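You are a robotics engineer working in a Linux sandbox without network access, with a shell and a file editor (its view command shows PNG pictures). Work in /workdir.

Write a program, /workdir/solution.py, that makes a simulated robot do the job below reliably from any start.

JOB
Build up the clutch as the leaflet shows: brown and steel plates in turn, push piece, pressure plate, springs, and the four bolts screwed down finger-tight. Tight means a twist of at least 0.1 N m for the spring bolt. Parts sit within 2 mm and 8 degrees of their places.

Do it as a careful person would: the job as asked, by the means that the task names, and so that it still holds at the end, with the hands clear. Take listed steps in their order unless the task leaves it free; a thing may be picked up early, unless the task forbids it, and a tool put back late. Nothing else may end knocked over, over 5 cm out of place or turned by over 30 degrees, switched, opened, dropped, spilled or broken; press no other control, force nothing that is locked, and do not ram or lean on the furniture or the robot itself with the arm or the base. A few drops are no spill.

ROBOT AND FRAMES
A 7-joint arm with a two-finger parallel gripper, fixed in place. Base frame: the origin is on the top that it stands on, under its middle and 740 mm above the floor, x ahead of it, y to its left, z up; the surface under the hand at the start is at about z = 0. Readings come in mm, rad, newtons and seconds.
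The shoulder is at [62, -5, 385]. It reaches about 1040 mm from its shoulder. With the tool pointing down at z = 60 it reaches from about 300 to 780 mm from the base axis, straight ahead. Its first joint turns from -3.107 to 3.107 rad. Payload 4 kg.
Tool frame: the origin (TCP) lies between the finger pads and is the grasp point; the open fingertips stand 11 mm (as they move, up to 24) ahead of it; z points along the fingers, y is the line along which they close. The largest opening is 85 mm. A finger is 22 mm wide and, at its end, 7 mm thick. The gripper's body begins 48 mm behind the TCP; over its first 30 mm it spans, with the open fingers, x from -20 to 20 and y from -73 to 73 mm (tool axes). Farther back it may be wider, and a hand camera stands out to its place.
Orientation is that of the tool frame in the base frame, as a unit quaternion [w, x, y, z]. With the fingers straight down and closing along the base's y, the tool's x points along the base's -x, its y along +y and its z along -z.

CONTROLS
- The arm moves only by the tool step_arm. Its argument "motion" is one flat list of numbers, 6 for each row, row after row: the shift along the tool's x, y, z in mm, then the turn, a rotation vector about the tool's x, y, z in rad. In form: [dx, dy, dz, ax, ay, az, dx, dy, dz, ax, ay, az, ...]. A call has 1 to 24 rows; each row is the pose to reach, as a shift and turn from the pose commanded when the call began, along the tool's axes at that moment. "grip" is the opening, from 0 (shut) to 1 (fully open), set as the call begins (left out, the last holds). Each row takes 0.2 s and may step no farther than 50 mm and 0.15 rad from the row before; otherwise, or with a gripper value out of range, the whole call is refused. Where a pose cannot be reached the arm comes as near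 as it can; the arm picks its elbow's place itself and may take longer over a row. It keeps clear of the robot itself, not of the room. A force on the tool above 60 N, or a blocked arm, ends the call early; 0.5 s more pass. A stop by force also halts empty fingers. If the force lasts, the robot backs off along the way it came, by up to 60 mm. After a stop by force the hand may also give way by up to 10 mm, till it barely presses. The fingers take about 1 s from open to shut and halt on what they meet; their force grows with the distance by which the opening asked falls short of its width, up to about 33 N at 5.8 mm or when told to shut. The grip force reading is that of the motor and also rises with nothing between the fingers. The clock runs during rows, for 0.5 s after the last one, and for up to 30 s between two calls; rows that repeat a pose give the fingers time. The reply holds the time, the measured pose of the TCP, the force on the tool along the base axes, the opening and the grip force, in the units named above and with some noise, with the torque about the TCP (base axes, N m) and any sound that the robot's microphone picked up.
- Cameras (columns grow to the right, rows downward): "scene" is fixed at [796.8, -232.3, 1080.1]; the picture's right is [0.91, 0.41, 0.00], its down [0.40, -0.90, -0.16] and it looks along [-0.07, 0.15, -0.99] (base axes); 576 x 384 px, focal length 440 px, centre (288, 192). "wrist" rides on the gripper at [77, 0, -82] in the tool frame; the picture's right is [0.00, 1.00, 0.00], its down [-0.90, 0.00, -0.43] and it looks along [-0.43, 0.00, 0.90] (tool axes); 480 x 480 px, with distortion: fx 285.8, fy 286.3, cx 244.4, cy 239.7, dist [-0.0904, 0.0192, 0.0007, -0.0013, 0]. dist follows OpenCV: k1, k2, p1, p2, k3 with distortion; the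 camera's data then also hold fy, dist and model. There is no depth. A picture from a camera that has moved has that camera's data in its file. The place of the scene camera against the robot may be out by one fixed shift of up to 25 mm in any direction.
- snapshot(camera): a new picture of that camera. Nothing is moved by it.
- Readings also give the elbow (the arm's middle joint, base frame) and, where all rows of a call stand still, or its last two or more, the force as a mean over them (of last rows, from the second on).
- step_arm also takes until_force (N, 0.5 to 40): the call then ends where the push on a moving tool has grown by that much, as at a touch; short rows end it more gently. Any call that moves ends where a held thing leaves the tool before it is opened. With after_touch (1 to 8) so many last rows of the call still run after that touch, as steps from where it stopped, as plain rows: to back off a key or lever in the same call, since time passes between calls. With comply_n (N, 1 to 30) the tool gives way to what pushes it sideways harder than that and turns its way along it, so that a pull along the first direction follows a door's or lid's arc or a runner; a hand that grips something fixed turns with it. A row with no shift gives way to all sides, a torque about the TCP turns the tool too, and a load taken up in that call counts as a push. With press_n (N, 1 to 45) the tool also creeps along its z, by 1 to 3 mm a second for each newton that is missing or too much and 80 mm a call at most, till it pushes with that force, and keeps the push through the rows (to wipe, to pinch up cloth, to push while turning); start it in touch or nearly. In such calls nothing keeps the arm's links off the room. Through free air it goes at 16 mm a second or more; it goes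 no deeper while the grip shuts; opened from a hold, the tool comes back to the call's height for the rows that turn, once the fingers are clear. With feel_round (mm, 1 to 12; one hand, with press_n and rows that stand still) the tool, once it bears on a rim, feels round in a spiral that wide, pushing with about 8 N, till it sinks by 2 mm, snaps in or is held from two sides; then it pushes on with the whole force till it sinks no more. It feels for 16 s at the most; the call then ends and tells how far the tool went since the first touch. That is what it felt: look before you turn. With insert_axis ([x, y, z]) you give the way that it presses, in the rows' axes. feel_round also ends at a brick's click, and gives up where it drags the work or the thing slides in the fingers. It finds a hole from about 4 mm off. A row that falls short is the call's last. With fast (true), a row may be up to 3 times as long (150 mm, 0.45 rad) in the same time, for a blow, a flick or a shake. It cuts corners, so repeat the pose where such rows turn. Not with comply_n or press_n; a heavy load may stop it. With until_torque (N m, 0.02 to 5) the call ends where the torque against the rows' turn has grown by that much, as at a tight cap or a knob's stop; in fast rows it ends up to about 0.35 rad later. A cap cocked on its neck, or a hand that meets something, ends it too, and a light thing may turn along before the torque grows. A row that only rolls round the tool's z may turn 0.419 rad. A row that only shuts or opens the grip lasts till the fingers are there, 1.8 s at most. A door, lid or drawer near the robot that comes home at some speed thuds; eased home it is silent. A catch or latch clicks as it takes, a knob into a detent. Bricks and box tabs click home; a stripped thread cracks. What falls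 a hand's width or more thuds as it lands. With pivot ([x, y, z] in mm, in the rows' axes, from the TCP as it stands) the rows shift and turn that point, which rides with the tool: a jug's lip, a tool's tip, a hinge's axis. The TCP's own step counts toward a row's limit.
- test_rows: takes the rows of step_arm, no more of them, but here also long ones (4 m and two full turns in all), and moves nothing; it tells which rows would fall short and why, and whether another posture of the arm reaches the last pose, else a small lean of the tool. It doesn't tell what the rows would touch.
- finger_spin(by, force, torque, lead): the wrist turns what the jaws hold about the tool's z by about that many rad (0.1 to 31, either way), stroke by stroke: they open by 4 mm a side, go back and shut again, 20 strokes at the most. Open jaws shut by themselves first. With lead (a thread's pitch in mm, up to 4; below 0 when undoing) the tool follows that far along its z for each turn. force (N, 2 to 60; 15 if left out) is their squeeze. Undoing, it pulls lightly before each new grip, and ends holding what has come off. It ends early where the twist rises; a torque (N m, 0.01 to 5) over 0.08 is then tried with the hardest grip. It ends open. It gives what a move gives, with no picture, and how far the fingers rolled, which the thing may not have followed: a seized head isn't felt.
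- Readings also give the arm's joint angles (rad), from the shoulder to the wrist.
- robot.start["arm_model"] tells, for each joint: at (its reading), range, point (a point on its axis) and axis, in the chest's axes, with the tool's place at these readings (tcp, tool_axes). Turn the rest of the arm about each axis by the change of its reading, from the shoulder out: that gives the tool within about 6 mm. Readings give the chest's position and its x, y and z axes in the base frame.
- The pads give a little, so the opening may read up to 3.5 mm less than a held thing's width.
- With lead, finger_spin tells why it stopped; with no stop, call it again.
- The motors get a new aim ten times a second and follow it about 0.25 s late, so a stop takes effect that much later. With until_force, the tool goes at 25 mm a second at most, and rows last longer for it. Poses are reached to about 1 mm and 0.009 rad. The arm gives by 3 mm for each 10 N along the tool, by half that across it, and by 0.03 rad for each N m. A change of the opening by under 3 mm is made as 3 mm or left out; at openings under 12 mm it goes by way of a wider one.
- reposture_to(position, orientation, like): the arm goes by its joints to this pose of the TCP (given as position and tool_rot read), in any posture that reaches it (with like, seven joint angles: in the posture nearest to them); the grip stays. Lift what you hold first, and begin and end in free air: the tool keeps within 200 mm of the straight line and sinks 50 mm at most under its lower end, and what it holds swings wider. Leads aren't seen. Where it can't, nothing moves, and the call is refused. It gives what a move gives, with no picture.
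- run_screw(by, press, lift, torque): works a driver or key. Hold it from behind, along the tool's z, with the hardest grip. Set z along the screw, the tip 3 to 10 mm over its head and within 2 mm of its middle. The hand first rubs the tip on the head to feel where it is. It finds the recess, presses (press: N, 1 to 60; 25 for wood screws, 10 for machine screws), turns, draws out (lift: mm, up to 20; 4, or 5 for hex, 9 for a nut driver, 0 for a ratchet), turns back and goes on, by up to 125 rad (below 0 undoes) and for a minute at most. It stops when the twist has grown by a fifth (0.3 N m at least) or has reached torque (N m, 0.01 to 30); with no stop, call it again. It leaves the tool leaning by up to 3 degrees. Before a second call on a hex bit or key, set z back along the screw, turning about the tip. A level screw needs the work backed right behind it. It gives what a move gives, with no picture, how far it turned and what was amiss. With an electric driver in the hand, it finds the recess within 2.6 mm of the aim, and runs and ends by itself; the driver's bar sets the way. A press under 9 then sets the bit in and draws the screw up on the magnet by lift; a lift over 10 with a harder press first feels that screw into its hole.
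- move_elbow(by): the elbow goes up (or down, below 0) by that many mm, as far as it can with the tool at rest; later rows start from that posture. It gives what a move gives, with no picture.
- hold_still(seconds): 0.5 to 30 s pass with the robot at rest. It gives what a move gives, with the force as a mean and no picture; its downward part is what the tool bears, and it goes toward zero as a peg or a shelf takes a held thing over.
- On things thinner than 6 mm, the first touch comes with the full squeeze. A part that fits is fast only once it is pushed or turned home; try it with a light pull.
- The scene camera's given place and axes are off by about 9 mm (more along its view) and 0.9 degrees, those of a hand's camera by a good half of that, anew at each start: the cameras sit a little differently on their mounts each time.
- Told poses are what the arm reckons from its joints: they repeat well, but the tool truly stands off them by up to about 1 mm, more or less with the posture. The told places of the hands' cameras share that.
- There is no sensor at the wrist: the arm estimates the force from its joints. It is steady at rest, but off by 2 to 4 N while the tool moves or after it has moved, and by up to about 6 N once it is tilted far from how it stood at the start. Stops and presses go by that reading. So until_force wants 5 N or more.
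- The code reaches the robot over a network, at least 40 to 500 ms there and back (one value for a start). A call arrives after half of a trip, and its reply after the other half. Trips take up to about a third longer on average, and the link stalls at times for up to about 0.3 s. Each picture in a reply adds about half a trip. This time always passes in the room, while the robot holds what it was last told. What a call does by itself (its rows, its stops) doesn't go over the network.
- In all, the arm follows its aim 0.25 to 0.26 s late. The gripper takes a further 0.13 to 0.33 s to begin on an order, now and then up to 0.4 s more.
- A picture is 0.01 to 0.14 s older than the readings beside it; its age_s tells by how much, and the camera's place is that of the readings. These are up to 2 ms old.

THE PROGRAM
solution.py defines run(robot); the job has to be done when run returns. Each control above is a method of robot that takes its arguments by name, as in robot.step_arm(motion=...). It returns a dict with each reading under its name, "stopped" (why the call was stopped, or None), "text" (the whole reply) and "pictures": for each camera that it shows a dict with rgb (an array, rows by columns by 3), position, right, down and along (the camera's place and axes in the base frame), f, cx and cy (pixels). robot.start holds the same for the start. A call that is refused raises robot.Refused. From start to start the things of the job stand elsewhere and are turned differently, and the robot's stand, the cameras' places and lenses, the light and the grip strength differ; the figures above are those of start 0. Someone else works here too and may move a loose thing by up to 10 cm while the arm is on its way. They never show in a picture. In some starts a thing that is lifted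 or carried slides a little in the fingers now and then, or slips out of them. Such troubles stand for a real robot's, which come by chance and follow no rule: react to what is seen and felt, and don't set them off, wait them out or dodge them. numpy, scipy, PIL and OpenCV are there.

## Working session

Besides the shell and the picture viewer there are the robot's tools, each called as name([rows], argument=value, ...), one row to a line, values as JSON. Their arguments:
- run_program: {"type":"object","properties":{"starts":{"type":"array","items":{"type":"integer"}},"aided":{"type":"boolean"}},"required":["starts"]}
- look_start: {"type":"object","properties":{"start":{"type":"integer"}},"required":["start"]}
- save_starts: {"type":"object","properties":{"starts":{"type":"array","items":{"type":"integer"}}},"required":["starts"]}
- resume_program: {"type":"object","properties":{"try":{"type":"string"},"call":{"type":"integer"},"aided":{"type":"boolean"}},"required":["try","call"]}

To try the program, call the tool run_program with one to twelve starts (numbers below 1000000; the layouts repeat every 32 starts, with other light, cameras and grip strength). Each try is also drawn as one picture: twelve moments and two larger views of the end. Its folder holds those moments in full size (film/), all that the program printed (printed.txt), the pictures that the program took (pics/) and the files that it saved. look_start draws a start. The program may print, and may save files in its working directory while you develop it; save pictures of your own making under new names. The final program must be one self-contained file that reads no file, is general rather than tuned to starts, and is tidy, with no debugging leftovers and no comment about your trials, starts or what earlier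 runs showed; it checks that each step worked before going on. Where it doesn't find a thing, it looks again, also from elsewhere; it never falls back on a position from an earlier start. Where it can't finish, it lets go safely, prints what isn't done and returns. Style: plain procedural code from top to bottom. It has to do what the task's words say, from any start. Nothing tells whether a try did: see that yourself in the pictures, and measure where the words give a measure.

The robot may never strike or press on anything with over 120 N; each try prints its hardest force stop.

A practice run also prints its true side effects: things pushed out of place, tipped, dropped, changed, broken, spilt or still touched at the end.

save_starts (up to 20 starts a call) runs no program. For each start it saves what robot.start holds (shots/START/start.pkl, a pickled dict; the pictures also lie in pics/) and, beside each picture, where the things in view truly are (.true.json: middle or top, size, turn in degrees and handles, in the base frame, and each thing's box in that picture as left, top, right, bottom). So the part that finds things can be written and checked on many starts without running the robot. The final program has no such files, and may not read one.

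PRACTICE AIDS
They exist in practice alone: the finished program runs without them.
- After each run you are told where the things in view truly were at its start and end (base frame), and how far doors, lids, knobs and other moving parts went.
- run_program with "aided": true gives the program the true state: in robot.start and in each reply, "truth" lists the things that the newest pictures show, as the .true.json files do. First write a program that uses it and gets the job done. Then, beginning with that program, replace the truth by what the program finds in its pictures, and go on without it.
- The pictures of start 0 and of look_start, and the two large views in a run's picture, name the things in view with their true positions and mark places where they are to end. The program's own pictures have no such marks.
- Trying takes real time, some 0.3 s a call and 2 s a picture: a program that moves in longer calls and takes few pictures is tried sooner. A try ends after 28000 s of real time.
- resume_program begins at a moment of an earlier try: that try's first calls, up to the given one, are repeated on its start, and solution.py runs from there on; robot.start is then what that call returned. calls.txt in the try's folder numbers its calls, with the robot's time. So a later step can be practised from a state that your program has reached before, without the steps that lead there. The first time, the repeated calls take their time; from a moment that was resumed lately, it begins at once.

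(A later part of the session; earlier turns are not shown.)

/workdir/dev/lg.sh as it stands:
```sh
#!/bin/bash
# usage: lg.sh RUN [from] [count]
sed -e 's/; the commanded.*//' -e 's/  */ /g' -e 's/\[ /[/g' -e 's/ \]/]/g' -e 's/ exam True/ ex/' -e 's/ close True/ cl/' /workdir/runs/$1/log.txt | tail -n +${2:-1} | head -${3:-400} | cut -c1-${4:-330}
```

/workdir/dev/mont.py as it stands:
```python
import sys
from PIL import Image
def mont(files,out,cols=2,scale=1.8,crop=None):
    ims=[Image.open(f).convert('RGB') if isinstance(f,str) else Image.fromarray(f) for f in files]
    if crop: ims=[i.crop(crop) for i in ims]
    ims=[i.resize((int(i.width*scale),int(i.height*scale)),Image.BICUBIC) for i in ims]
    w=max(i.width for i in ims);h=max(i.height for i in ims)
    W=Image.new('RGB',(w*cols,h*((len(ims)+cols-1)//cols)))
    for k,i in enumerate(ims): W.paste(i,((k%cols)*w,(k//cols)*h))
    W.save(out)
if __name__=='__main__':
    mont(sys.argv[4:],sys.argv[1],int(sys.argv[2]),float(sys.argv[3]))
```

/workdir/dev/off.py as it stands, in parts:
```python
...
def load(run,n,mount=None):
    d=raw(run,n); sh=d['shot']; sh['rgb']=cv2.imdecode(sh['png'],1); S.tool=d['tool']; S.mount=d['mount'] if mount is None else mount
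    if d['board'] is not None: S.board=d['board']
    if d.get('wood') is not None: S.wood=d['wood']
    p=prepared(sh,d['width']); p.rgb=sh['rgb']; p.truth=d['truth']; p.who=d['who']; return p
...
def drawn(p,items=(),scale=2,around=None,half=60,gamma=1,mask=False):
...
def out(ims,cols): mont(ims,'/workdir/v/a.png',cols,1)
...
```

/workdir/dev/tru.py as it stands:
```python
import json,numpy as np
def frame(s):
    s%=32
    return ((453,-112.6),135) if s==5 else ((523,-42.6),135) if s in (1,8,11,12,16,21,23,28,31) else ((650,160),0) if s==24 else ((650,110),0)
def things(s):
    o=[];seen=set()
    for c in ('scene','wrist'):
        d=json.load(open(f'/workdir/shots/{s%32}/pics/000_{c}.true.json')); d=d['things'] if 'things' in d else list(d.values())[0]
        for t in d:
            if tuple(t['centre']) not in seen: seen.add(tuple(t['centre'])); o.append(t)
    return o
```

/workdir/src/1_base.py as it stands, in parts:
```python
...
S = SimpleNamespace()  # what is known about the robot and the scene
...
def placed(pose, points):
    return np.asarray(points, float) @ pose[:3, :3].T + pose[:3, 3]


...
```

run_program(starts=[3,1], aided=true)

```text
start 3: the program ran to its end; ended at 1257 s after 805 calls; force stops 0; side effects: none; picture: runs/018_start3/film.png
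truly, at the start (base frame, mm): friction plate middle [470.0, -38.0, 24.0], turned 0.0 degrees; steel clutch plate middle [830.0, -38.0, 23.0], turned 7.0 degrees; friction plate middle [320.0, -38.0, 24.0], turned 14.0 degrees; steel clutch plate middle [980.0, -38.0, 23.0], turned 21.0 degrees; friction plate middle [470.0, 118.0, 24.0], turned 28.0 degrees; steel clutch plate middle [980.0, 118.0, 23.0], turned 35.0 degrees; friction plate middle [320.0, 118.0, 24.0], turned 42.0 degrees; brass push piece middle [650.0, 0.0, 31.0], turned 0.0 degrees; pressure plate middle [830.0, 118.0, 34.0], turned 0.0 degrees; clutch spring middle [575.0, -42.0, 25.0], turned 0.0 degrees; clutch spring middle [625.0, -42.0, 25.0], turned 50.0 degrees; clutch spring middle [675.0, -42.0, 25.0], turned 100.0 degrees; clutch spring middle [725.0, -42.0, 25.0], turned 150.0 degrees; spring bolt middle [696.0, -138.0, 13.0], turned 61.0 degrees; spring bolt middle [478.0, -127.0, 13.0], turned -120.0 degrees; spring bolt middle [670.0, -95.0, 27.0], turned 0.0 degrees
truly, at the end (base frame, mm): friction plate middle [650.0, 110.0, 64.0], turned 45.0 degrees; brass push piece middle [650.0, 110.0, 67.0], turned -5.0 degrees; pressure plate middle [650.0, 110.0, 78.0], turned -91.0 degrees; clutch spring middle [668.0, 91.0, 86.0], turned -22.0 degrees; clutch spring middle [669.0, 127.0, 86.0], turned 54.0 degrees; clutch spring middle [632.0, 92.0, 86.0], turned 158.0 degrees; clutch spring middle [632.0, 128.0, 86.0], turned 114.0 degrees; spring bolt middle [696.0, -138.0, 13.0], turned 61.0 degrees; spring bolt middle [478.0, -127.0, 13.0], turned -120.0 degrees; spring bolt middle [650.0, 136.0, 90.0], turned 159.0 degrees; spring bolt middle [553.0, -136.0, 13.0], turned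 -157.0 degrees; clutch basket middle [650.0, 110.0, 55.0], turned 0.0 degrees; clutch parts board middle [650.0, 40.0, 14.0], turned 0.0 degrees; clutch leaflet middle [805.0, 344.0, 133.0], turned 0.0 degrees
Not finished: a bolt could not be brought to its seat. Still to be fitted: 4 x bolt.

start 1: the program ran to its end; ended at 1582 s after 1067 calls; force stops 0; side effects: none; picture: runs/018_start1/film.png
truly, at the start (base frame, mm): friction plate middle [755.0, -65.0, 24.0], turned 135.0 degrees; steel clutch plate middle [501.0, 190.0, 23.0], turned 142.0 degrees; friction plate middle [861.0, -171.0, 24.0], turned 149.0 degrees; steel clutch plate middle [394.0, 296.0, 23.0], turned 156.0 degrees; friction plate middle [645.0, -175.0, 24.0], turned 163.0 degrees; steel clutch plate middle [284.0, 185.0, 23.0], turned 170.0 degrees; friction plate middle [751.0, -281.0, 24.0], turned 177.0 degrees; brass push piece middle [601.0, 36.0, 31.0], turned 135.0 degrees; pressure plate middle [390.0, 79.0, 34.0], turned 135.0 degrees; clutch spring middle [684.0, 12.0, 25.0], turned 135.0 degrees; clutch spring middle [648.0, 48.0, 25.0], turned -175.0 degrees; clutch spring middle [613.0, 83.0, 25.0], turned -125.0 degrees; clutch spring middle [556.0, 108.0, 25.0], turned -73.0 degrees; spring bolt middle [769.0, 48.0, 13.0], turned -150.0 degrees; spring bolt middle [813.0, 12.0, 13.0], turned -24.0 degrees; spring bolt middle [642.0, 187.0, 13.0], turned -160.0 degrees
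truly, at the end (base frame, mm): friction plate middle [524.0, -42.0, 53.0], turned -135.0 degrees; friction plate middle [523.0, -42.0, 59.0], turned -135.0 degrees; friction plate middle [524.0, -43.0, 64.0], turned -90.0 degrees; brass push piece middle [524.0, -42.0, 67.0], turned 175.0 degrees; pressure plate middle [523.0, -43.0, 78.0], turned 136.0 degrees; clutch spring middle [524.0, -17.0, 86.0], turned 94.0 degrees; clutch spring middle [499.0, -42.0, 86.0], turned 102.0 degrees; clutch spring middle [549.0, -41.0, 86.0], turned 179.0 degrees; clutch spring middle [523.0, -67.0, 86.0], turned -122.0 degrees; spring bolt middle [769.0, 48.0, 13.0], turned -150.0 degrees; spring bolt middle [813.0, 12.0, 13.0], turned -24.0 degrees; spring bolt middle [642.0, 187.0, 13.0], turned -160.0 degrees; spring bolt middle [366.0, -107.0, 8.0], turned 120.0 degrees; clutch leaflet middle [308.0, -217.0, 133.0], turned 131.0 degrees; clutch basket middle [524.0, -42.0, 55.0], turned 135.0 degrees; clutch parts board middle [573.0, 7.0, 14.0], turned 135.0 degrees
Not finished: a bolt could not be brought to its seat. Still to be fitted: 4 x bolt.
```

```bash
cd /workdir; dev/lg.sh 018_start3 3
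```

```text
[49 99s p21] SURVEY pr(180,8,22) fr(-180,8,23) fr(-330,-148,24) fr(-180,-148,24) fr(-330,8,23) st(330,-148,23) st(330,9,23) st(180,-148,23) sp(75,-152,25) sp(25,-152,25) sp(-75,-152,24) sp(-25,-152,25) pu(0,-110,28) bo(-97,-246,15 L4) bo(46,-248,14) bo(20,-204,29) bo(-172,-237,14)
[53 120s p23] ex fricti [-179.7 -147.9 24.3] L0 y0 q0.85 |err [0.4 -0.3 -0.2] L0 y-0
[53 120s p23] plan direct 0.6+2.8 w21/29 tilt 0->0 to [0. 0. 79.3] L0
[67 142s p24] cl w 21.2 fricti [-179. -147.6 24.3] L0 y-0 q0.64 |err [1.1 0.1 -0.2] L0 y-0
[69 144s p25] held fricti [-179.5 -147.9 45.7] L2 y-1 q0.59 |err [-0.4 -0.2 0.3] L0 y-1 moved [-0.1 0.1 0.1] [-0.8 -1.5 -0.5]
[71 148s p26] held fricti [0.5 0.1 114.6] L0 y-0 q0.60 |err [-0.2 0.6 0.2] L2 y-0 moved [0.3 -0.2 -0.1] [0.3 0.5 0.3]
[85 172s p28] ex fricti [0.5 0.3 48.6] L0 y-0 q0.67 |err [0.8 -0.3 0.2] L0 y-0
[85 172s p28] DONE 1 friction plate
[89 178s p30] ex steel [179.9 -147.8 23.3] L0 y7 q0.91 |err [-0. -0.6 -0.1] L0 y-0
[89 178s p30] plan direct 3.3+4.0 w17.5/24.5 tilt 20->20 to [0. 0. 89.4] L0
[100 198s p31] cl w 18.0 steel [180.3 -148.4 23.3] L0 y7 q0.89 |err [0.4 -1.3 -0.1] L0 y-0
[102 200s p32] held steel [180.2 -148.7 44.8] L0 y7 q0.68 |err [1.3 -0.5 -0.7] L0 y-0 moved [-0.1 0.2 -0.1] [-0.3 0. 0.]
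[104 204s p33] held steel [-0.3 -0. 117.4] L1 y0 q0.73 |err [0. -0.6 -0.1] L0 y0 moved [-0.1 -0.3 0.1] [0. -0.5 -0.1]
[117 224s p35] ex steel [-0.6 -0.4 50.2] L0 y-0 q0.75 |err [-0.3 0. -0.3] L0 y-0
[117 224s p35] DONE 2 steel plate
[121 230s p37] ex fricti [-329.8 -148.4 24.] L0 y14 q0.77 |err [0.3 -0.5 -0.5] L0 y-0
[121 230s p37] plan direct 2.8+2.6 w21/28 tilt 20->20 to [0. 0. 77.8] L0
[131 245s p38] cl w 20.7 fricti [-329.5 -147.9 24.] L0 y14 q0.68 |err [0.6 -0. -0.5] L0 y-0
[133 247s p39] held fricti [-326.3 -147. 45.2] L2 y16 q0.73 |err [1.8 0.9 -0.3] L2 y-0 moved [3. -0.4 0.] [-0.1 -1.7 1.9]
[135 252s p40] held fricti [-0.3 -0. 113.3] L0 y0 q0.71 |err [-0. 1.4 -0.2] L0 y0 moved [-0.4 0.3 -0.2] [0. -0.4 0.5]
[149 274s p42] ex fricti [0. 0.2 55.2] L0 y-0 q0.69 |err [1.3 -0.3 1.8] L0 y-0
[149 274s p42] DONE 3 friction plate
[153 280s p44] ex steel [330. -147.4 23.2] L0 y-9 q0.91 |err [0.1 -0.5 -0.2] L0 y0
[153 280s p44] plan direct 6.1+5.6 w15.5/20.0 tilt 42->42 to [0. 0. 90.4] L0
[161 294s p45] cl w 14.5 steel [329.7 -147.7 23.2] L0 y-9 q0.88 |err [-0.2 -0.7 -0.3] L0 y0
[163 297s p46] held steel [329.9 -147.4 45.7] L1 y-9 q0.85 |err [0. -1.4 0.2] L0 y0 moved [-0.3 -0.2 0.] [-0.8 0.4 -0.7]
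[165 303s p47] held steel [0.2 0.6 114.5] L0 y-0 q0.89 |err [0.5 0. -0.9] L1 y-0 moved [0.1 -0.1 -0.] [0.2 0.1 0.1]
[179 326s p49] ex steel [-0.1 -0.4 55.8] L0 y-0 q0.76 |err [0.2 0. -0.7] L0 y1
[179 326s p49] DONE 4 steel plate
[183 331s p51] ex fricti [-180. 8.1 24.] L0 y-17 q0.82 |err [0.3 -0.2 -0.5] L0 y-0
[183 331s p51] plan direct 2.7+1.5 w21/28 tilt 10->10 to [0. 0. 76.5] L0
[197 350s p52] cl w 21.2 fricti [-180.4 7.5 24.] L0 y-17 q0.67 |err [-0.1 -0.8 -0.5] L0 y-0
[199 352s p53] held fricti [-172.9 5. 44.8] L11 y-16 q0.56 |err [0.4 -1.3 0.3] L12 y7 moved [7.6 0.5 -0.6] [0.7 -10.6 0.4]
[201 356s p54] held fricti [1.1 -0.1 113.3] L1 y-1 q0.54 |err [1.4 -0.7 0.8] L2 y6 moved [1.1 -0.2 -0.5] [0.1 -1.1 -0.6]
[212 375s p56] ex fricti [-1. 0.6 74.2] L0 y-7 q0.69 |err [0.3 -0. 0.8] L0 y0
[218 389s p56] SLIDE_HOME
[223 394s p58] ex fricti [0. -0.2 60.4] L0 y-1 q0.75 |err [0.3 -0.8 0.9] L0 y-1
[223 394s p58] DONE 5 friction plate
[227 400s p60] ex steel [330. 8.5 23.3] L0 y5 q0.91 |err [0.3 -0.6 -0.1] L0 y-0
[227 400s p60] plan direct 7.3+4.7 w15.5/20.0 tilt 42->42 to [0. 0. 90.4] L0
[238 420s p61] cl w 14.5 steel [329.5 9. 23.3] L0 y5 q0.76 |err [-0.2 0. -0.2] L0 y-0
[240 422s p62] held steel [329.4 8.2 45.1] L1 y5 q0.82 |err [-0.3 1.2 -0.3] L0 y-0 moved [0.4 0.4 0.] [0.6 0.3 0.4]
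[241 422s p63] held steel [329.4 8.1 45.1] L1 y5 q0.81 |err [-0.3 1.1 -0.3] L0 y-0 moved [-0. 0.1 0.] [0.1 0.1 0.1]
[251 438s p65] ex steel [330.2 7.7 23.4] L0 y5 q0.91 |err [0.5 -0.3 -0.1] L0 y-0
[251 438s p65] plan direct 6.3+4.7 w15.5/20.0 tilt 42->42 to [0. 0. 90.4] L0
[260 454s p66] cl w 14.5 steel [329.7 8.4 23.3] L0 y5 q0.78 |err [-0. 0.4 -0.1] L0 y-0
[262 456s p67] held steel [330.5 7.7 45.1] L1 y5 q0.75 |err [-0.2 0.7 -0.4] L0 y-1 moved [0.5 0.4 0.1] [1. 0.2 0.5]
[264 461s p68] held steel [-0. 0.3 115.7] L1 y-0 q0.80 |err [0.3 0.7 1.2] L1 y-1 moved [0.5 0.3 0.1] [0.9 0.5 0.3]
[265 461s p69] held steel [0. 0.3 115.6] L1 y-0 q0.84 |err [0.3 0.7 1.2] L1 y-0 moved [-0. -0. 0.] [-0.1 -0.1 -0.]
[267 467s p70] held steel [329.5 8.7 40.5] L1 y5 q0.80 |err [-0.2 0.7 0.1] L2 y-1 moved [0.3 -0. -0.] [-0.9 -0.2 -0.3]
[278 484s p72] ex steel [329.1 7.9 23.] L0 y5 q0.90 |err [0.4 -0.1 -0.5] L0 y-0
[278 484s p72] plan direct 6.3+4.7 w15.5/20.0 tilt 42->42 to [0. 0. 90.4] L0
[289 502s p73] cl w 14.5 steel [328.7 8.5 22.9] L0 y5 q0.80 |err [0. 0.5 -0.5] L0 y-0
[291 504s p74] held steel [328.3 7.8 45.5] L1 y5 q0.74 |err [-0.4 0.8 0.1] L0 y-0 moved [0.5 0.6 0.1] [1.1 0.2 0.6]
[292 504s p75] held steel [328.1 7.5 45.4] L1 y5 q0.80 |err [-0.6 0.5 -0.] L0 y-0 moved [-0.1 0.3 -0.] [-0.2 0.1 0.]
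[303 522s p77] ex steel [329.7 7.5 23.3] L0 y5 q0.91 |err [-0. -0.5 -0.1] L0 y-0
[303 522s p77] plan direct 6.3+4.7 w15.5/20.0 tilt 42->42 to [0. 0. 90.4] L0
[316 542s p78] cl w 14.5 steel [329.4 7.9 23.3] L0 y5 q0.81 |err [-0.3 -0.1 -0.2] L0 y-0
[318 544s p79] held steel [329. 7.6 43.9] L1 y4 q0.66 |err [0.3 0.6 -0.5] L0 y-1 moved [-0.2 0.5 0.] [1.1 0.4 0.5]
[319 544s p80] held steel [329.4 7.3 44.4] L1 y5 q0.75 |err [0.7 1.2 -1.] L0 y-0 moved [0.7 0.3 -0.1] [-0.8 0. -0.3]
[329 560s p82] ex steel [329.5 6.7 23.6] L0 y5 q0.89 |err [-0.2 -0.4 0.1] L0 y-0
[329 560s p82] plan direct 5.5+4.7 w15.5/22.5 tilt 42->42 to [0. 0. 90.4] L0
[343 581s p83] cl w 14.5 steel [329.1 7.8 23.6] L0 y5 q0.82 |err [-0.6 0.8 0.1] L0 y-0
[345 582s p84] held steel [329.4 6.4 44.2] L1 y5 q0.78 |err [-0.3 0.4 -0.3] L0 y-1 moved [-0.1 0.5 0.1] [1. 0. 0.8]
[347 588s p85] held steel [-0.3 -0.2 113.4] L0 y0 q0.86 |err [0.9 0.2 -0.] L1 y0 moved [0.3 0. 0.] [-0.2 0.3 0.1]
[361 611s p87] ex steel [-0.2 0.2 61.8] L0 y0 q0.82 |err [0.1 -0.4 -0.6] L0 y-0
[361 611s p87] DONE 6 steel plate
[365 617s p89] ex fricti [-329.9 8. 24.1] L0 y-3 q0.79 |err [0.4 -0.2 -0.4] L0 y-0
[365 617s p89] plan direct 1.2+2.2 w21/29 tilt 20->20 to [0. 0. 80.8] L0
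[376 634s p90] cl w 21.2 fricti [-329.4 8.8 24.] L0 y-3 q0.69 |err [0.9 0.7 -0.4] L0 y-0
[378 635s p91] held fricti [-329.6 9.2 45.7] L1 y-4 q0.61 |err [-0.3 0.1 0.3] L1 y0 moved [0.1 -0.3 -0.] [0.4 -0.3 -0.6]
[380 640s p92] held fricti [-0.6 -1.1 116.8] L0 y-0 q0.60 |err [-0.3 -0.6 0.3] L1 y1 moved [0.4 0. -0.1] [0.1 -0.4 -0.2]
[392 661s p94] ex fricti [0.4 0.3 65.7] L0 y-0 q0.75 |err [0.6 -0.2 1.3] L0 y-0
[392 661s p94] DONE 7 friction plate
[398 670s p97] ex push p [0.2 -110. 29.] L0 y-0 q0.74 |err [0.3 -0.6 -1.3] L0 y0
[398 670s p97] plan direct 0.3+0.6 w11.7/19.7 tilt 0->0 to [0. 0. 65.5] L0
[411 692s p98] cl w 11.6 push p [-0.2 -110. 29.] L0 y0 q0.80 |err [-0. -0.6 -1.3] L0 y-0
[413 693s p99] held push p [-0.2 -110.2 50.6] L0 y0 q0.72 |err [-0. 0.2 -0.7] L1 y0 moved [0.2 0.2 0.] [-0.3 0.2 0.]
[415 696s p100] held push p [-0.7 -0.4 124.4] L0 y-0 q0.74 |err [-0.4 0.1 -0.9] L1 y-0 moved [-0.5 0.2 -0.] [0.5 0.2 0.]
[416 696s p101] held push p [-0.8 -0.5 124.4] L1 y0 q0.78 |err [-0.5 -0.1 -0.9] L1 y0 moved [-0.1 0.1 -0.] [0.2 -0. 0.]
[418 700s p102] held push p [72. -96. 43.5] L0 y0 q0.74 |err [0.1 -0.7 -0.8] L0 y0 moved [0.2 -0.1 0.] [0.4 0.2 0.]
[435 723s p105] ex push p [72.2 -95.8 28.1] L0 y-0 q0.72 |err [0.3 -0.5 -1.2] L0 y-0
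[435 723s p105] plan direct 0.3+0.7 w11.7/19.7 tilt 0->0 to [0. 0. 65.5] L0
[446 741s p106] cl w 12.1 push p [72.5 -96. 28.1] L0 y-0 q0.80 |err [0.6 -0.7 -1.2] L0 y-0
[448 742s p107] held push p [71.8 -95.8 50.] L1 y0 q0.67 |err [-0. -0.5 -1.3] L1 y0 moved [-0.4 -0. -0.] [-0.5 0.4 -0.]
[450 746s p108] held push p [0.4 0.1 125.1] L0 y0 q0.80 |err [0.7 -0.5 -0.2] L1 y0 moved [0.4 0. 0.] [-0.3 -0.1 -0.]
[467 771s p111] ex push p [-0. -0.1 65.2] L0 y0 q0.86 |err [0.3 -0.6 -1.1] L0 y0
[467 771s p111] DONE 8 push piece
[472 778s p113] ex pressu [179.7 8.1 22.5] L0 y-0 q0.95 |err [0. -0.7 0.3] L0 y-0
[472 778s p113] plan direct 1.4+2.3 w25.5/33.5 tilt 20->20 to [0. 0. 83.] L0
[486 797s p114] cl w 25.7 pressu [179.9 8.1 22.4] L0 y-0 q0.92 |err [0.2 -0.7 0.2] L0 y-0
[488 799s p115] held pressu [179.4 7.4 44.4] L1 y-2 q0.74 |err [-0. -0.5 0.2] L0 y-0 moved [-0.2 0.4 0.] [0.2 1. -2.2]
[490 803s p116] held pressu [0.2 -0.7 109.7] L1 y0 q0.74 |err [-0.3 -0.2 0.5] L1 y0 moved [0.2 -0.2 0.1] [0.7 -0.2 0.5]
[503 825s p118] ex pressu [-0.2 0.2 66.1] L0 y-1 q0.81 |err [0.1 -0.3 -0.1] L0 y-1
[503 825s p118] DONE 9 pressure plate
[510 833s p121] ex spring [-25.1 -151.9 24.8] L0 y-0 q0.82 |err [0. -0.5 -0.7] L0 y0
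[510 833s p121] plan direct 0.1+0.3 w19.5/27.5 tilt 0->0 to [18. 18. 88.6] L0
[521 849s p122] cl w 19.6 spring [-25. -151.7 24.8] L0 y-0 q0.90 |err [0.1 -0.2 -0.7] L0 y0
[523 851s p123] held spring [-25.8 -151.7 46.6] L2 y0 q0.81 |err [-0.7 -0.3 0.2] L0 y-0 moved [-0.6 0.2 -0.] [-0.2 2. -0.]
[525 854s p124] held spring [17.3 18.2 121.2] L0 y-0 q0.81 |err [-0.4 -0.4 -0.3] L2 y-0 moved [-0.4 -0.1 -0.1] [-0.3 -0. -0.]
[537 872s p127] ex spring [18.1 17.7 86.6] L0 y0 q0.76 |err [0.4 0.1 -0.8] L0 y0
[537 872s p127] DONE 10 spring
[543 878s p130] ex spring [25.1 -152.2 25.] L0 y0 q0.85 |err [0.2 -0.8 -0.4] L0 y-0
[543 878s p130] plan direct 0.1+0.3 w19.5/27.5 tilt 0->0 to [-18. -18. 88.6] L0
[551 893s p131] cl w 18.0 spring [25.2 -152.2 25.1] L0 y0 q0.94 |err [0.3 -0.8 -0.4] L0 y-0
[553 895s p132] held spring [26.1 -152.9 48.] L2 y0 q0.90 |err [1.2 -0.5 0.6] L1 y0 moved [1.6 0.3 -1.] [0.6 2. 0.]
[555 898s p133] held spring [-19.2 -18.3 120.4] L1 y-0 q0.73 |err [0.1 -0.9 -0.] L2 y0 moved [-1.6 -0.3 0.5] [-0.4 0.7 -0.]
[557 900s p134] held spring [-17.2 -17.8 121.1] L0 y0 q0.86 |err [0.1 -0.3 0.7] L4 y0 moved [0.6 0.2 0.] [0.3 -0.3 0.]
[559 902s p135] held spring [-17.8 -17.6 121.7] L0 y0 q0.69 |err [0.5 -0.2 0.3] L3 y-0 moved [0.2 -0.2 0.] [-0. -0.1 -0.]
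[574 924s p138] ex spring [-17.8 -18. 86.7] L0 y-0 q0.73 |err [0.5 -0.6 -0.7] L0 y0
[574 924s p138] DONE 11 spring
[580 931s p141] ex spring [-75.1 -151.9 24.9] L0 y0 q0.81 |err [0. -0.4 -0.6] L0 y-0
[580 931s p141] plan direct 0.1+0.5 w19.5/27.5 tilt 0->0 to [-18. 18. 91.2] L0
[594 951s p142] close False w 28.1 spring [-75.3 -152. 24.9] L0 y-0 q0.85 |err [-0.2 -0.5 -0.6] L0 y0
[602 960s p145] exam False spring [-75.3 -152. 24.9] L0 y-0 q0.00 |err [-98.2 -18.5 -0.6] L0 y0
[622 990s p155] SURVEY sp(23,-134,24) sp(75,-152,25) bo(-97,-246,14 L4) bo(46,-248,14) bo(-172,-238,14) bo(20,-205,28)
[629 1007s p158] ex spring [75. -152.2 24.7] L0 y0 q0.77 |err [0.1 -0.8 -0.7] L0 y-0
[629 1007s p158] plan direct 0.4+0.4 w19.5/27.5 tilt 0->0 to [-18. 18. 85.5] L0
[639 1024s p159] cl w 18.0 spring [75.1 -151.8 24.7] L0 y0 q0.86 |err [0.2 -0.4 -0.7] L0 y-0
[641 1026s p160] held spring [75.4 -152.3 47.5] L2 y0 q0.87 |err [0.5 0. 0.] L0 y0 moved [0.1 0.4 0.] [0.6 2.1 -0.]
[643 1029s p161] held spring [-19. 17.6 120.6] L1 y0 q0.92 |err [0.3 -0.9 0.1] L2 y-0 moved [-0.8 -0.1 -0.1] [-0.5 0.9 -0.1]
[656 1050s p164] ex spring [-17.9 17.9 86.3] L0 y0 q0.75 |err [0.4 -0.7 -0.1] L0 y-0
[656 1050s p164] DONE 12 spring
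[662 1056s p167] ex spring [23.4 -133.8 25.2] L0 y-0 q0.83 |err [0.5 -0.4 -0.2] L0 y0
[662 1056s p167] plan direct 0.2+0.3 w19.5/27.5 tilt 0->0 to [18. -18. 85.5] L0
[673 1074s p168] cl w 18.4 spring [23.2 -134.2 25.2] L0 y0 q0.86 |err [0.3 -0.8 -0.2] L0 y0
[675 1076s p169] held spring [23.1 -134.1 47.] L2 y-0 q0.83 |err [0.2 0.3 0.6] L1 y0 moved [-0.2 0.4 -0.] [-0.2 1.7 -0.]
[677 1079s p170] held spring [16.9 -17.8 121.1] L1 y0 q0.85 |err [0.1 -0.4 -0.4] L2 y-0 moved [-0.6 -0.2 -0.] [-0.2 0.6 -0.]
[690 1100s p173] ex spring [18.2 -18.3 86.4] L0 y-0 q0.77 |err [0.4 0.1 -0.1] L0 y-0
[690 1100s p173] DONE 13 spring
[696 1106s p176] ex bolt [20.2 -204.9 28.6] L0 y-1 q0.72 |err [0.3 -0.5 -0.9] L0 y-1
[696 1106s p176] plan direct 0.1+0.1 w13/21 tilt 0->0 to [18. 18. 106.] L0
[707 1123s p177] cl w 12.8 bolt [20.2 -205.6 28.6] L0 y-1 q0.75 |err [0.3 -1.2 -0.9] L0 y-2
[709 1125s p178] held bolt [20.2 -205.6 50.3] L2 y-2 q0.78 |err [0.3 -0.3 -0.2] L0 y6 moved [0.2 -0. -0.] [-0. -2.2 -0.3]
[711 1129s p179] held bolt [11. 17.9 119.6] L5 y7 q0.70 |err [-5.9 -0.7 -6.9] L2 y7 moved [-6.1 -0.3 6.1] [0.1 5.3 0.4]
[726 1148s p182] ex bolt [18.9 17.2 94.4] L15 y-13 q0.55 |err [18.7 -9.2 2.] L180 y8
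[726 1148s p182] plan NONE
[732 1155s p185] ex bolt [18.6 17.3 94.2] L22 y-19 q0.55 |err [18.3 -8.9 1.8] L180 y2
[732 1155s p185] plan NONE
[738 1163s p188] ex bolt [15.5 17. 89.6] L9 y-18 q0.50 |err [15.6 -9.5 -2.9] L180 y2
[738 1163s p188] plan NONE
[744 1170s p191] ex bolt [17.8 17.8 90.6] L6 y-18 q0.49 |err [18.1 -8.6 -1.9] L180 y2
[744 1170s p191] plan NONE
[750 1178s p194] ex bolt [18. 18.1 92.9] L0 y-25 q0.46 |err [18.3 -8.5 0.4] L180 y-4
[750 1178s p194] plan NONE
[756 1185s p197] ex bolt [18.3 17.8 93.] L21 y-6 q0.54 |err [19.1 -8.3 0.6] L180 y15
[756 1185s p197] plan NONE
[762 1193s p200] ex bolt [18. 17.1 92.8] L20 y-3 q0.58 |err [17.7 -9.6 0.4] L180 y18
[762 1193s p200] plan NONE
[768 1200s p203] ex bolt [18. 17.2 86.8] L0 y-7 q0.47 |err [18.3 -9.4 -5.7] L180 y14
[768 1200s p203] plan NONE
[774 1208s p206] ex bolt [18. 17.7 87.6] L0 y-10 q0.50 |err [18.3 -8.9 -4.9] L180 y11
[774 1208s p206] plan NONE
[780 1216s p209] ex bolt [17.8 17.5 88.] L0 y28 q0.49 |err [18.2 -9.1 -4.5] L180 y-11
[780 1216s p209] plan NONE
[786 1225s p212] ex bolt [17.8 17.4 88.3] L0 y27 q0.48 |err [18.1 -9.2 -4.2] L180 y-12
[786 1225s p212] plan NONE
[792 1234s p215] ex bolt [18. 17.6 88.] L0 y4 q0.52 |err [18.3 -9. -4.5] L180 y25
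[792 1234s p215] plan NONE
[798 1243s p218] ex bolt [18.4 17.3 93.6] L17 y11 q0.61 |err [18.1 -9.3 1.2] L180 y-28
[798 1243s p218] plan NONE
[804 1252s p221] ex bolt [17.9 17.7 87.9] L0 y-3 q0.54 |err [18.2 -8.9 -4.6] L180 y18
[804 1252s p221] PRINT Not finished: a bolt could not be brought to its seat. Still to be fitted: 4 x bolt.
[805 1257s p221] cpu 92
```

```bash
cd /workdir; dev/lg.sh 018_start1 3 | grep -v -e "held.*moved \[[-0-9. ]*\] \[.*" -e " cl " -e " ex fri" -e " ex spr" | cut -c1-150 | head -90; dev/lg.sh 018_start1 3 | grep -e "held bolt" -e "cl .*bolt" | head -20
```

```text
[47 83s p20] SURVEY pr(180,8,21) fr(-180,-148,23) fr(-330,-149,24) fr(-330,7,23) fr(-180,7,23) st(180,-148,23) st(330,9,22) st(330,-148,23) sp(-75,-15
[51 102s p22] plan direct 0.5+3.0 w21/29 tilt 0->0 to [0. 0. 79.3] L0
[75 140s p27] DONE 1 friction plate
[79 144s p29] ex steel [180.5 -147.5 22.7] L0 y7 q0.91 |err [-0.8 0.4 -1.] L0 y-0
[79 144s p29] plan direct 2.7+4.0 w15.5/23.5 tilt 20->20 to [0. 0. 88.3] L0
[110 188s p37] ex steel [181. -149.9 23.] L0 y-1 q0.89 |err [-0.4 0.4 -0.7] L0 y0
[110 188s p37] plan direct 0.8+2.5 w17.5/25.5 tilt 0->0 to [0. 0. 79.3] L0
[140 228s p42] ex steel [-0.5 0. 49.7] L0 y0 q0.67 |err [-0.1 1.1 -1.] L0 y0
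[140 228s p42] DONE 2 steel plate
[144 234s p44] plan direct 3.1+3.0 w21/28 tilt 20->20 to [0. 0. 77.8] L0
[170 272s p49] DONE 3 friction plate
[174 276s p51] ex steel [330.5 -147.1 22.5] L0 y-9 q0.90 |err [-0.2 0.1 -1.1] L0 y0
[174 276s p51] plan direct 2.7+3.4 w15.5/23.5 tilt 20->20 to [0. 0. 88.3] L0
[186 293s p53] STOP step_arm move<carry<g<put_on stopped in row 7: the held thing left the tool
[186 293s p53] CARRY FAILED steel [241.1 -106.4 43.7] L1 y15 q0.74 |err [35.3 -92.8 -2.] L0 y-6
[205 317s p61] SURVEY pr(180,8,21) fr(-180,7,24) fr(-329,7,24) st(277,-125,22) st(330,9,22) sp(83,-130,26) sp(-75,-152,26) sp(-25,-152,25) sp(25,-152,
[209 335s p63] ex steel [277.5 -124.8 22.5] L0 y-11 q0.90 |err [-0.5 0.9 -1.2] L0 y0
[209 335s p63] plan direct 1.0+2.1 w17.5/25.5 tilt 0->0 to [0. 0. 79.3] L0
[238 379s p68] ex steel [0.5 -0.1 56.] L0 y1 q0.75 |err [0.2 0.8 -0.6] L0 y-0
[238 379s p68] DONE 4 steel plate
[242 383s p70] plan direct 2.4+1.7 w21/28 tilt 10->10 to [0. 0. 77.8] L0
[255 402s p72] STOP step_arm move<carry<g<put_on stopped in row 12: the held thing left the tool
[255 402s p72] CARRY FAILED fricti [-0.2 -0.3 111.1] L0 y-0 q0.36 |err [0.9 0.5 57.4] L0 y-0
[276 428s p81] SURVEY pr(180,8,22) fr(-330,7,24) fr(-55,-129,32 L18) st(330,9,22) sp(-26,-143,59) sp(-75,-152,25) sp(83,-130,25) sp(25,-152,25) pu(-1,
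[280 448s p83] plan direct 0.6+1.9 w21/29 tilt 16->0 to [0. 0. 79.3] L0
[294 466s p85] STOP step_arm move<carry<g<put_on stopped in row 3: the held thing left the tool
[294 466s p85] CARRY FAILED fricti [-48.2 -119.4 95.1] L35 y-7 q0.46 |err [-5. -0.2 51.4] L23 y3
[313 488s p93] SURVEY pr(180,8,22) fr(-329,6,24) fr(-10,-141,31 L10) st(330,9,22) sp(25,-152,24) sp(-24,-152,24) sp(83,-130,25) sp(-39,-128,16 L86) pu
[317 507s p95] plan direct 1.3+2.0 w21/29 tilt 7->10 to [0. 0. 79.3] L0
[346 550s p100] DONE 5 friction plate
[350 554s p102] ex steel [330.2 8.9 22.8] L0 y5 q0.86 |err [-0.2 0.6 -0.9] L0 y0
[350 554s p102] plan direct 2.1+2.9 w17.5/24.5 tilt 20->20 to [0. 0. 88.2] L0
[376 587s p108] ex steel [329.5 -147.9 22.8] L0 y0 q0.88 |err [-0.9 -0. -0.8] L0 y0
[376 587s p108] plan direct 0.5+1.6 w17.5/25.5 tilt 0->0 to [0. 0. 79.3] L0
[392 607s p110] STOP step_arm move<carry<g<put_on stopped in row 10: the held thing left the tool
[392 607s p110] CARRY FAILED steel [184.3 -83.1 44.8] L0 y0 q0.76 |err [56. -147.4 -0.9] L0 y0
[411 632s p118] SURVEY pr(180,8,21) fr(-329,6,24) st(219,-100,19 L8) sp(83,-130,25) sp(-23,-152,24) sp(25,-152,24) sp(-37,-134,17 L87) pu(-0,-109,27) 
[415 649s p120] ex steel [219.5 -99.6 20.] L8 y0 q0.84 |err [-0.3 1. -0.7] L8 y0
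[415 649s p120] plan direct 0.7+2.4 w17.5/25.5 tilt 2->10 to [0. 0. 80.8] L0
[444 689s p125] ex steel [-0.6 -0.1 61.8] L0 y-0 q0.78 |err [-0. 1.1 -0.8] L0 y-0
[444 689s p125] DONE 6 steel plate
[448 695s p127] plan direct 1.5+1.6 w21/29 tilt 10->10 to [0. 0. 77.8] L0
[477 741s p132] DONE 7 friction plate
[484 748s p135] ex push p [-0.5 -109. 29.1] L0 y-0 q0.73 |err [-0.1 0.2 -1.4] L0 y0
[484 748s p135] plan direct 0.3+1.0 w11.7/19.7 tilt 0->0 to [0. 0. 65.5] L0
[516 790s p141] ex push p [0.2 -0.3 64.6] L0 y0 q0.71 |err [0.6 0.8 -1.9] L0 y-0
[516 790s p141] DONE 8 push piece
[520 794s p143] ex pressu [180.1 8.2 22.2] L0 y-0 q0.88 |err [0.4 1. -0.2] L0 y-0
[520 794s p143] plan direct 1.0+1.7 w25.5/33.5 tilt 10->10 to [0. 0. 86.4] L0
[548 829s p148] ex pressu [-0.3 0.2 66.] L0 y1 q0.79 |err [0.6 0.1 -0.4] L0 y0
[548 829s p148] DONE 9 pressure plate
[555 837s p151] plan direct 0.4+0.4 w19.5/27.5 tilt 0->0 to [18. 18. 85.5] L0
[587 885s p157] DONE 10 spring
[594 895s p160] plan direct 0.3+0.1 w19.5/27.5 tilt 0->0 to [-18. -18. 85.5] L0
[614 924s p165] short 6.5
[622 935s p166] short 7.0
[623 945s p166] STOP step_arm feel_in<g<carry<g stopped in row 2: it sank and bears again, or is held from two sides
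[623 945s p166] FEEL_IN [555. -46.4 114.]
[633 956s p169] DONE 11 spring
[639 962s p172] plan direct 5.9+2.4 w19.5/27.5 tilt 23->62 to [-18. 18. 85.5] L0
[661 992s p175] short 27.3
[669 1000s p176] short 27.5
[670 1009s p176] STOP step_arm feel_in<g<carry<g stopped in row 2: it sank and bears again, or is held from two sides
[670 1009s p176] FEEL_IN [524.9 -81.2 120.1]
[675 1015s p177] short 27.7
[676 1026s p177] STOP step_arm feel_in<g<carry<g stopped in row 2: it sank and bears again, or is held from two sides
[676 1026s p177] FEEL_IN [524.8 -80.2 120.6]
[698 1053s p184] exam False spring [-37.2 -133.4 21.3] L85 y0 q0.45 |err [-1.8 5.4 -0.4] L90 y-0
[714 1074s p192] SURVEY sp(83,-130,25) sp(-42,-129,21 L84 q0.56) bo(-167,-243,15) bo(78,-246,14) bo(-110,-238,15) bo(60,-205,29)
[720 1091s p195] plan NONE
[728 1101s p198] plan direct 0.1+0.4 w19.5/27.5 tilt 0->0 to [-18. 18. 88.6] L0
[751 1133s p202] short 16.8
[757 1140s p203] short 17.9
[758 1147s p203] STOP step_arm feel_in<g<carry<g stopped in row 2: it sank and bears again, or is held from two sides
[758 1147s p203] FEEL_IN [524.2 -66.5 113.7]
[768 1158s p206] DONE 12 spring
[775 1168s p209] plan rest 8.3+6.7 w19.5/26.5 tilt 27->28 to [-58. -106. 22.] L90
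[809 1221s p216] plan direct 4.3+0.7 w19.5/27.5 tilt 23->62 to [18. -18. 85.5] L0
[834 1259s p219] short 23.2
[839 1265s p220] short 23.4
[840 1274s p220] STOP step_arm feel_in<g<carry<g stopped in row 2: it sank and bears again, or is held from two sides
[840 1274s p220] FEEL_IN [538.8 10.6 111.3]
[851 1288s p223] exam False spring [18. -18. 85.5] L0 y-0 q0.36 |err [-9.5 -16.1 -1.2] L0 y0
[867 1308s p231] SURVEY bo(-110,-238,15) bo(-167,-243,14) bo(78,-246,15) bo(60,-204,29 L6)
[873 1322s p234] plan direct 0.3+0.5 w19.5/27.5 tilt 0->0 to [18. -18. 88.6] L0
[888 1350s p237] short 22.2
[896 1358s p238] short 22.3
[897 1362s p238] STOP step_arm feel_in<g<carry<g stopped in row 2: it sank and bears again, or is held from two sides
[897 1362s p238] FEEL_IN [519.6 1.6 125.9]
[902 1368s p239] short 22.1
[970 1454s p255] cl w 12.9 bolt [60.5 -205.2 28.5] L3 y1 q0.85 |err [-16.1 -40.6 12.8] L0 y-4
[972 1456s p256] held bolt [60.6 -205.9 50.1] L2 y1 q0.55 |err [-15.7 -40.2 34.4] L0 y-4 moved [0.4 0. 0.] [0.3 1.1 0.5]
[974 1459s p257] held bolt [19.6 22.9 122.6] L8 y-2 q0.83 |err [-148.8 -230.9 106.9] L0 y-7 moved [-4.8 0.4 3.9] [-0.5 8.3 -0.4]
[976 1462s p258] held bolt [18.3 18.6 126.3] L0 y27 q0.70 |err [-144.6 -228.8 110.5] L0 y22 moved [-0.1 0. 0.] [0.2 0.3 -0.9]
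```

```bash
cd /workdir; python3 - <<'E'
exec(open('dev/off.py').read())
ims=[]
for n in (177,178,179,180,52,53):
    p=load('018_start3',n); ims.append(drawn(p,scale=3,around=placed(p.tool,(0,0,20)),half=80) if n>100 else drawn(p,scale=1))
ims[2]=drawn(load('018_start3',179),scale=3,around=placed(S.board,(9,18,95)),half=80)
ims[3]=drawn(load('018_start3',180),scale=3,around=placed(S.board,(9,18,95)),half=80)
out(ims,3)
E
```

```text
(no output)
```

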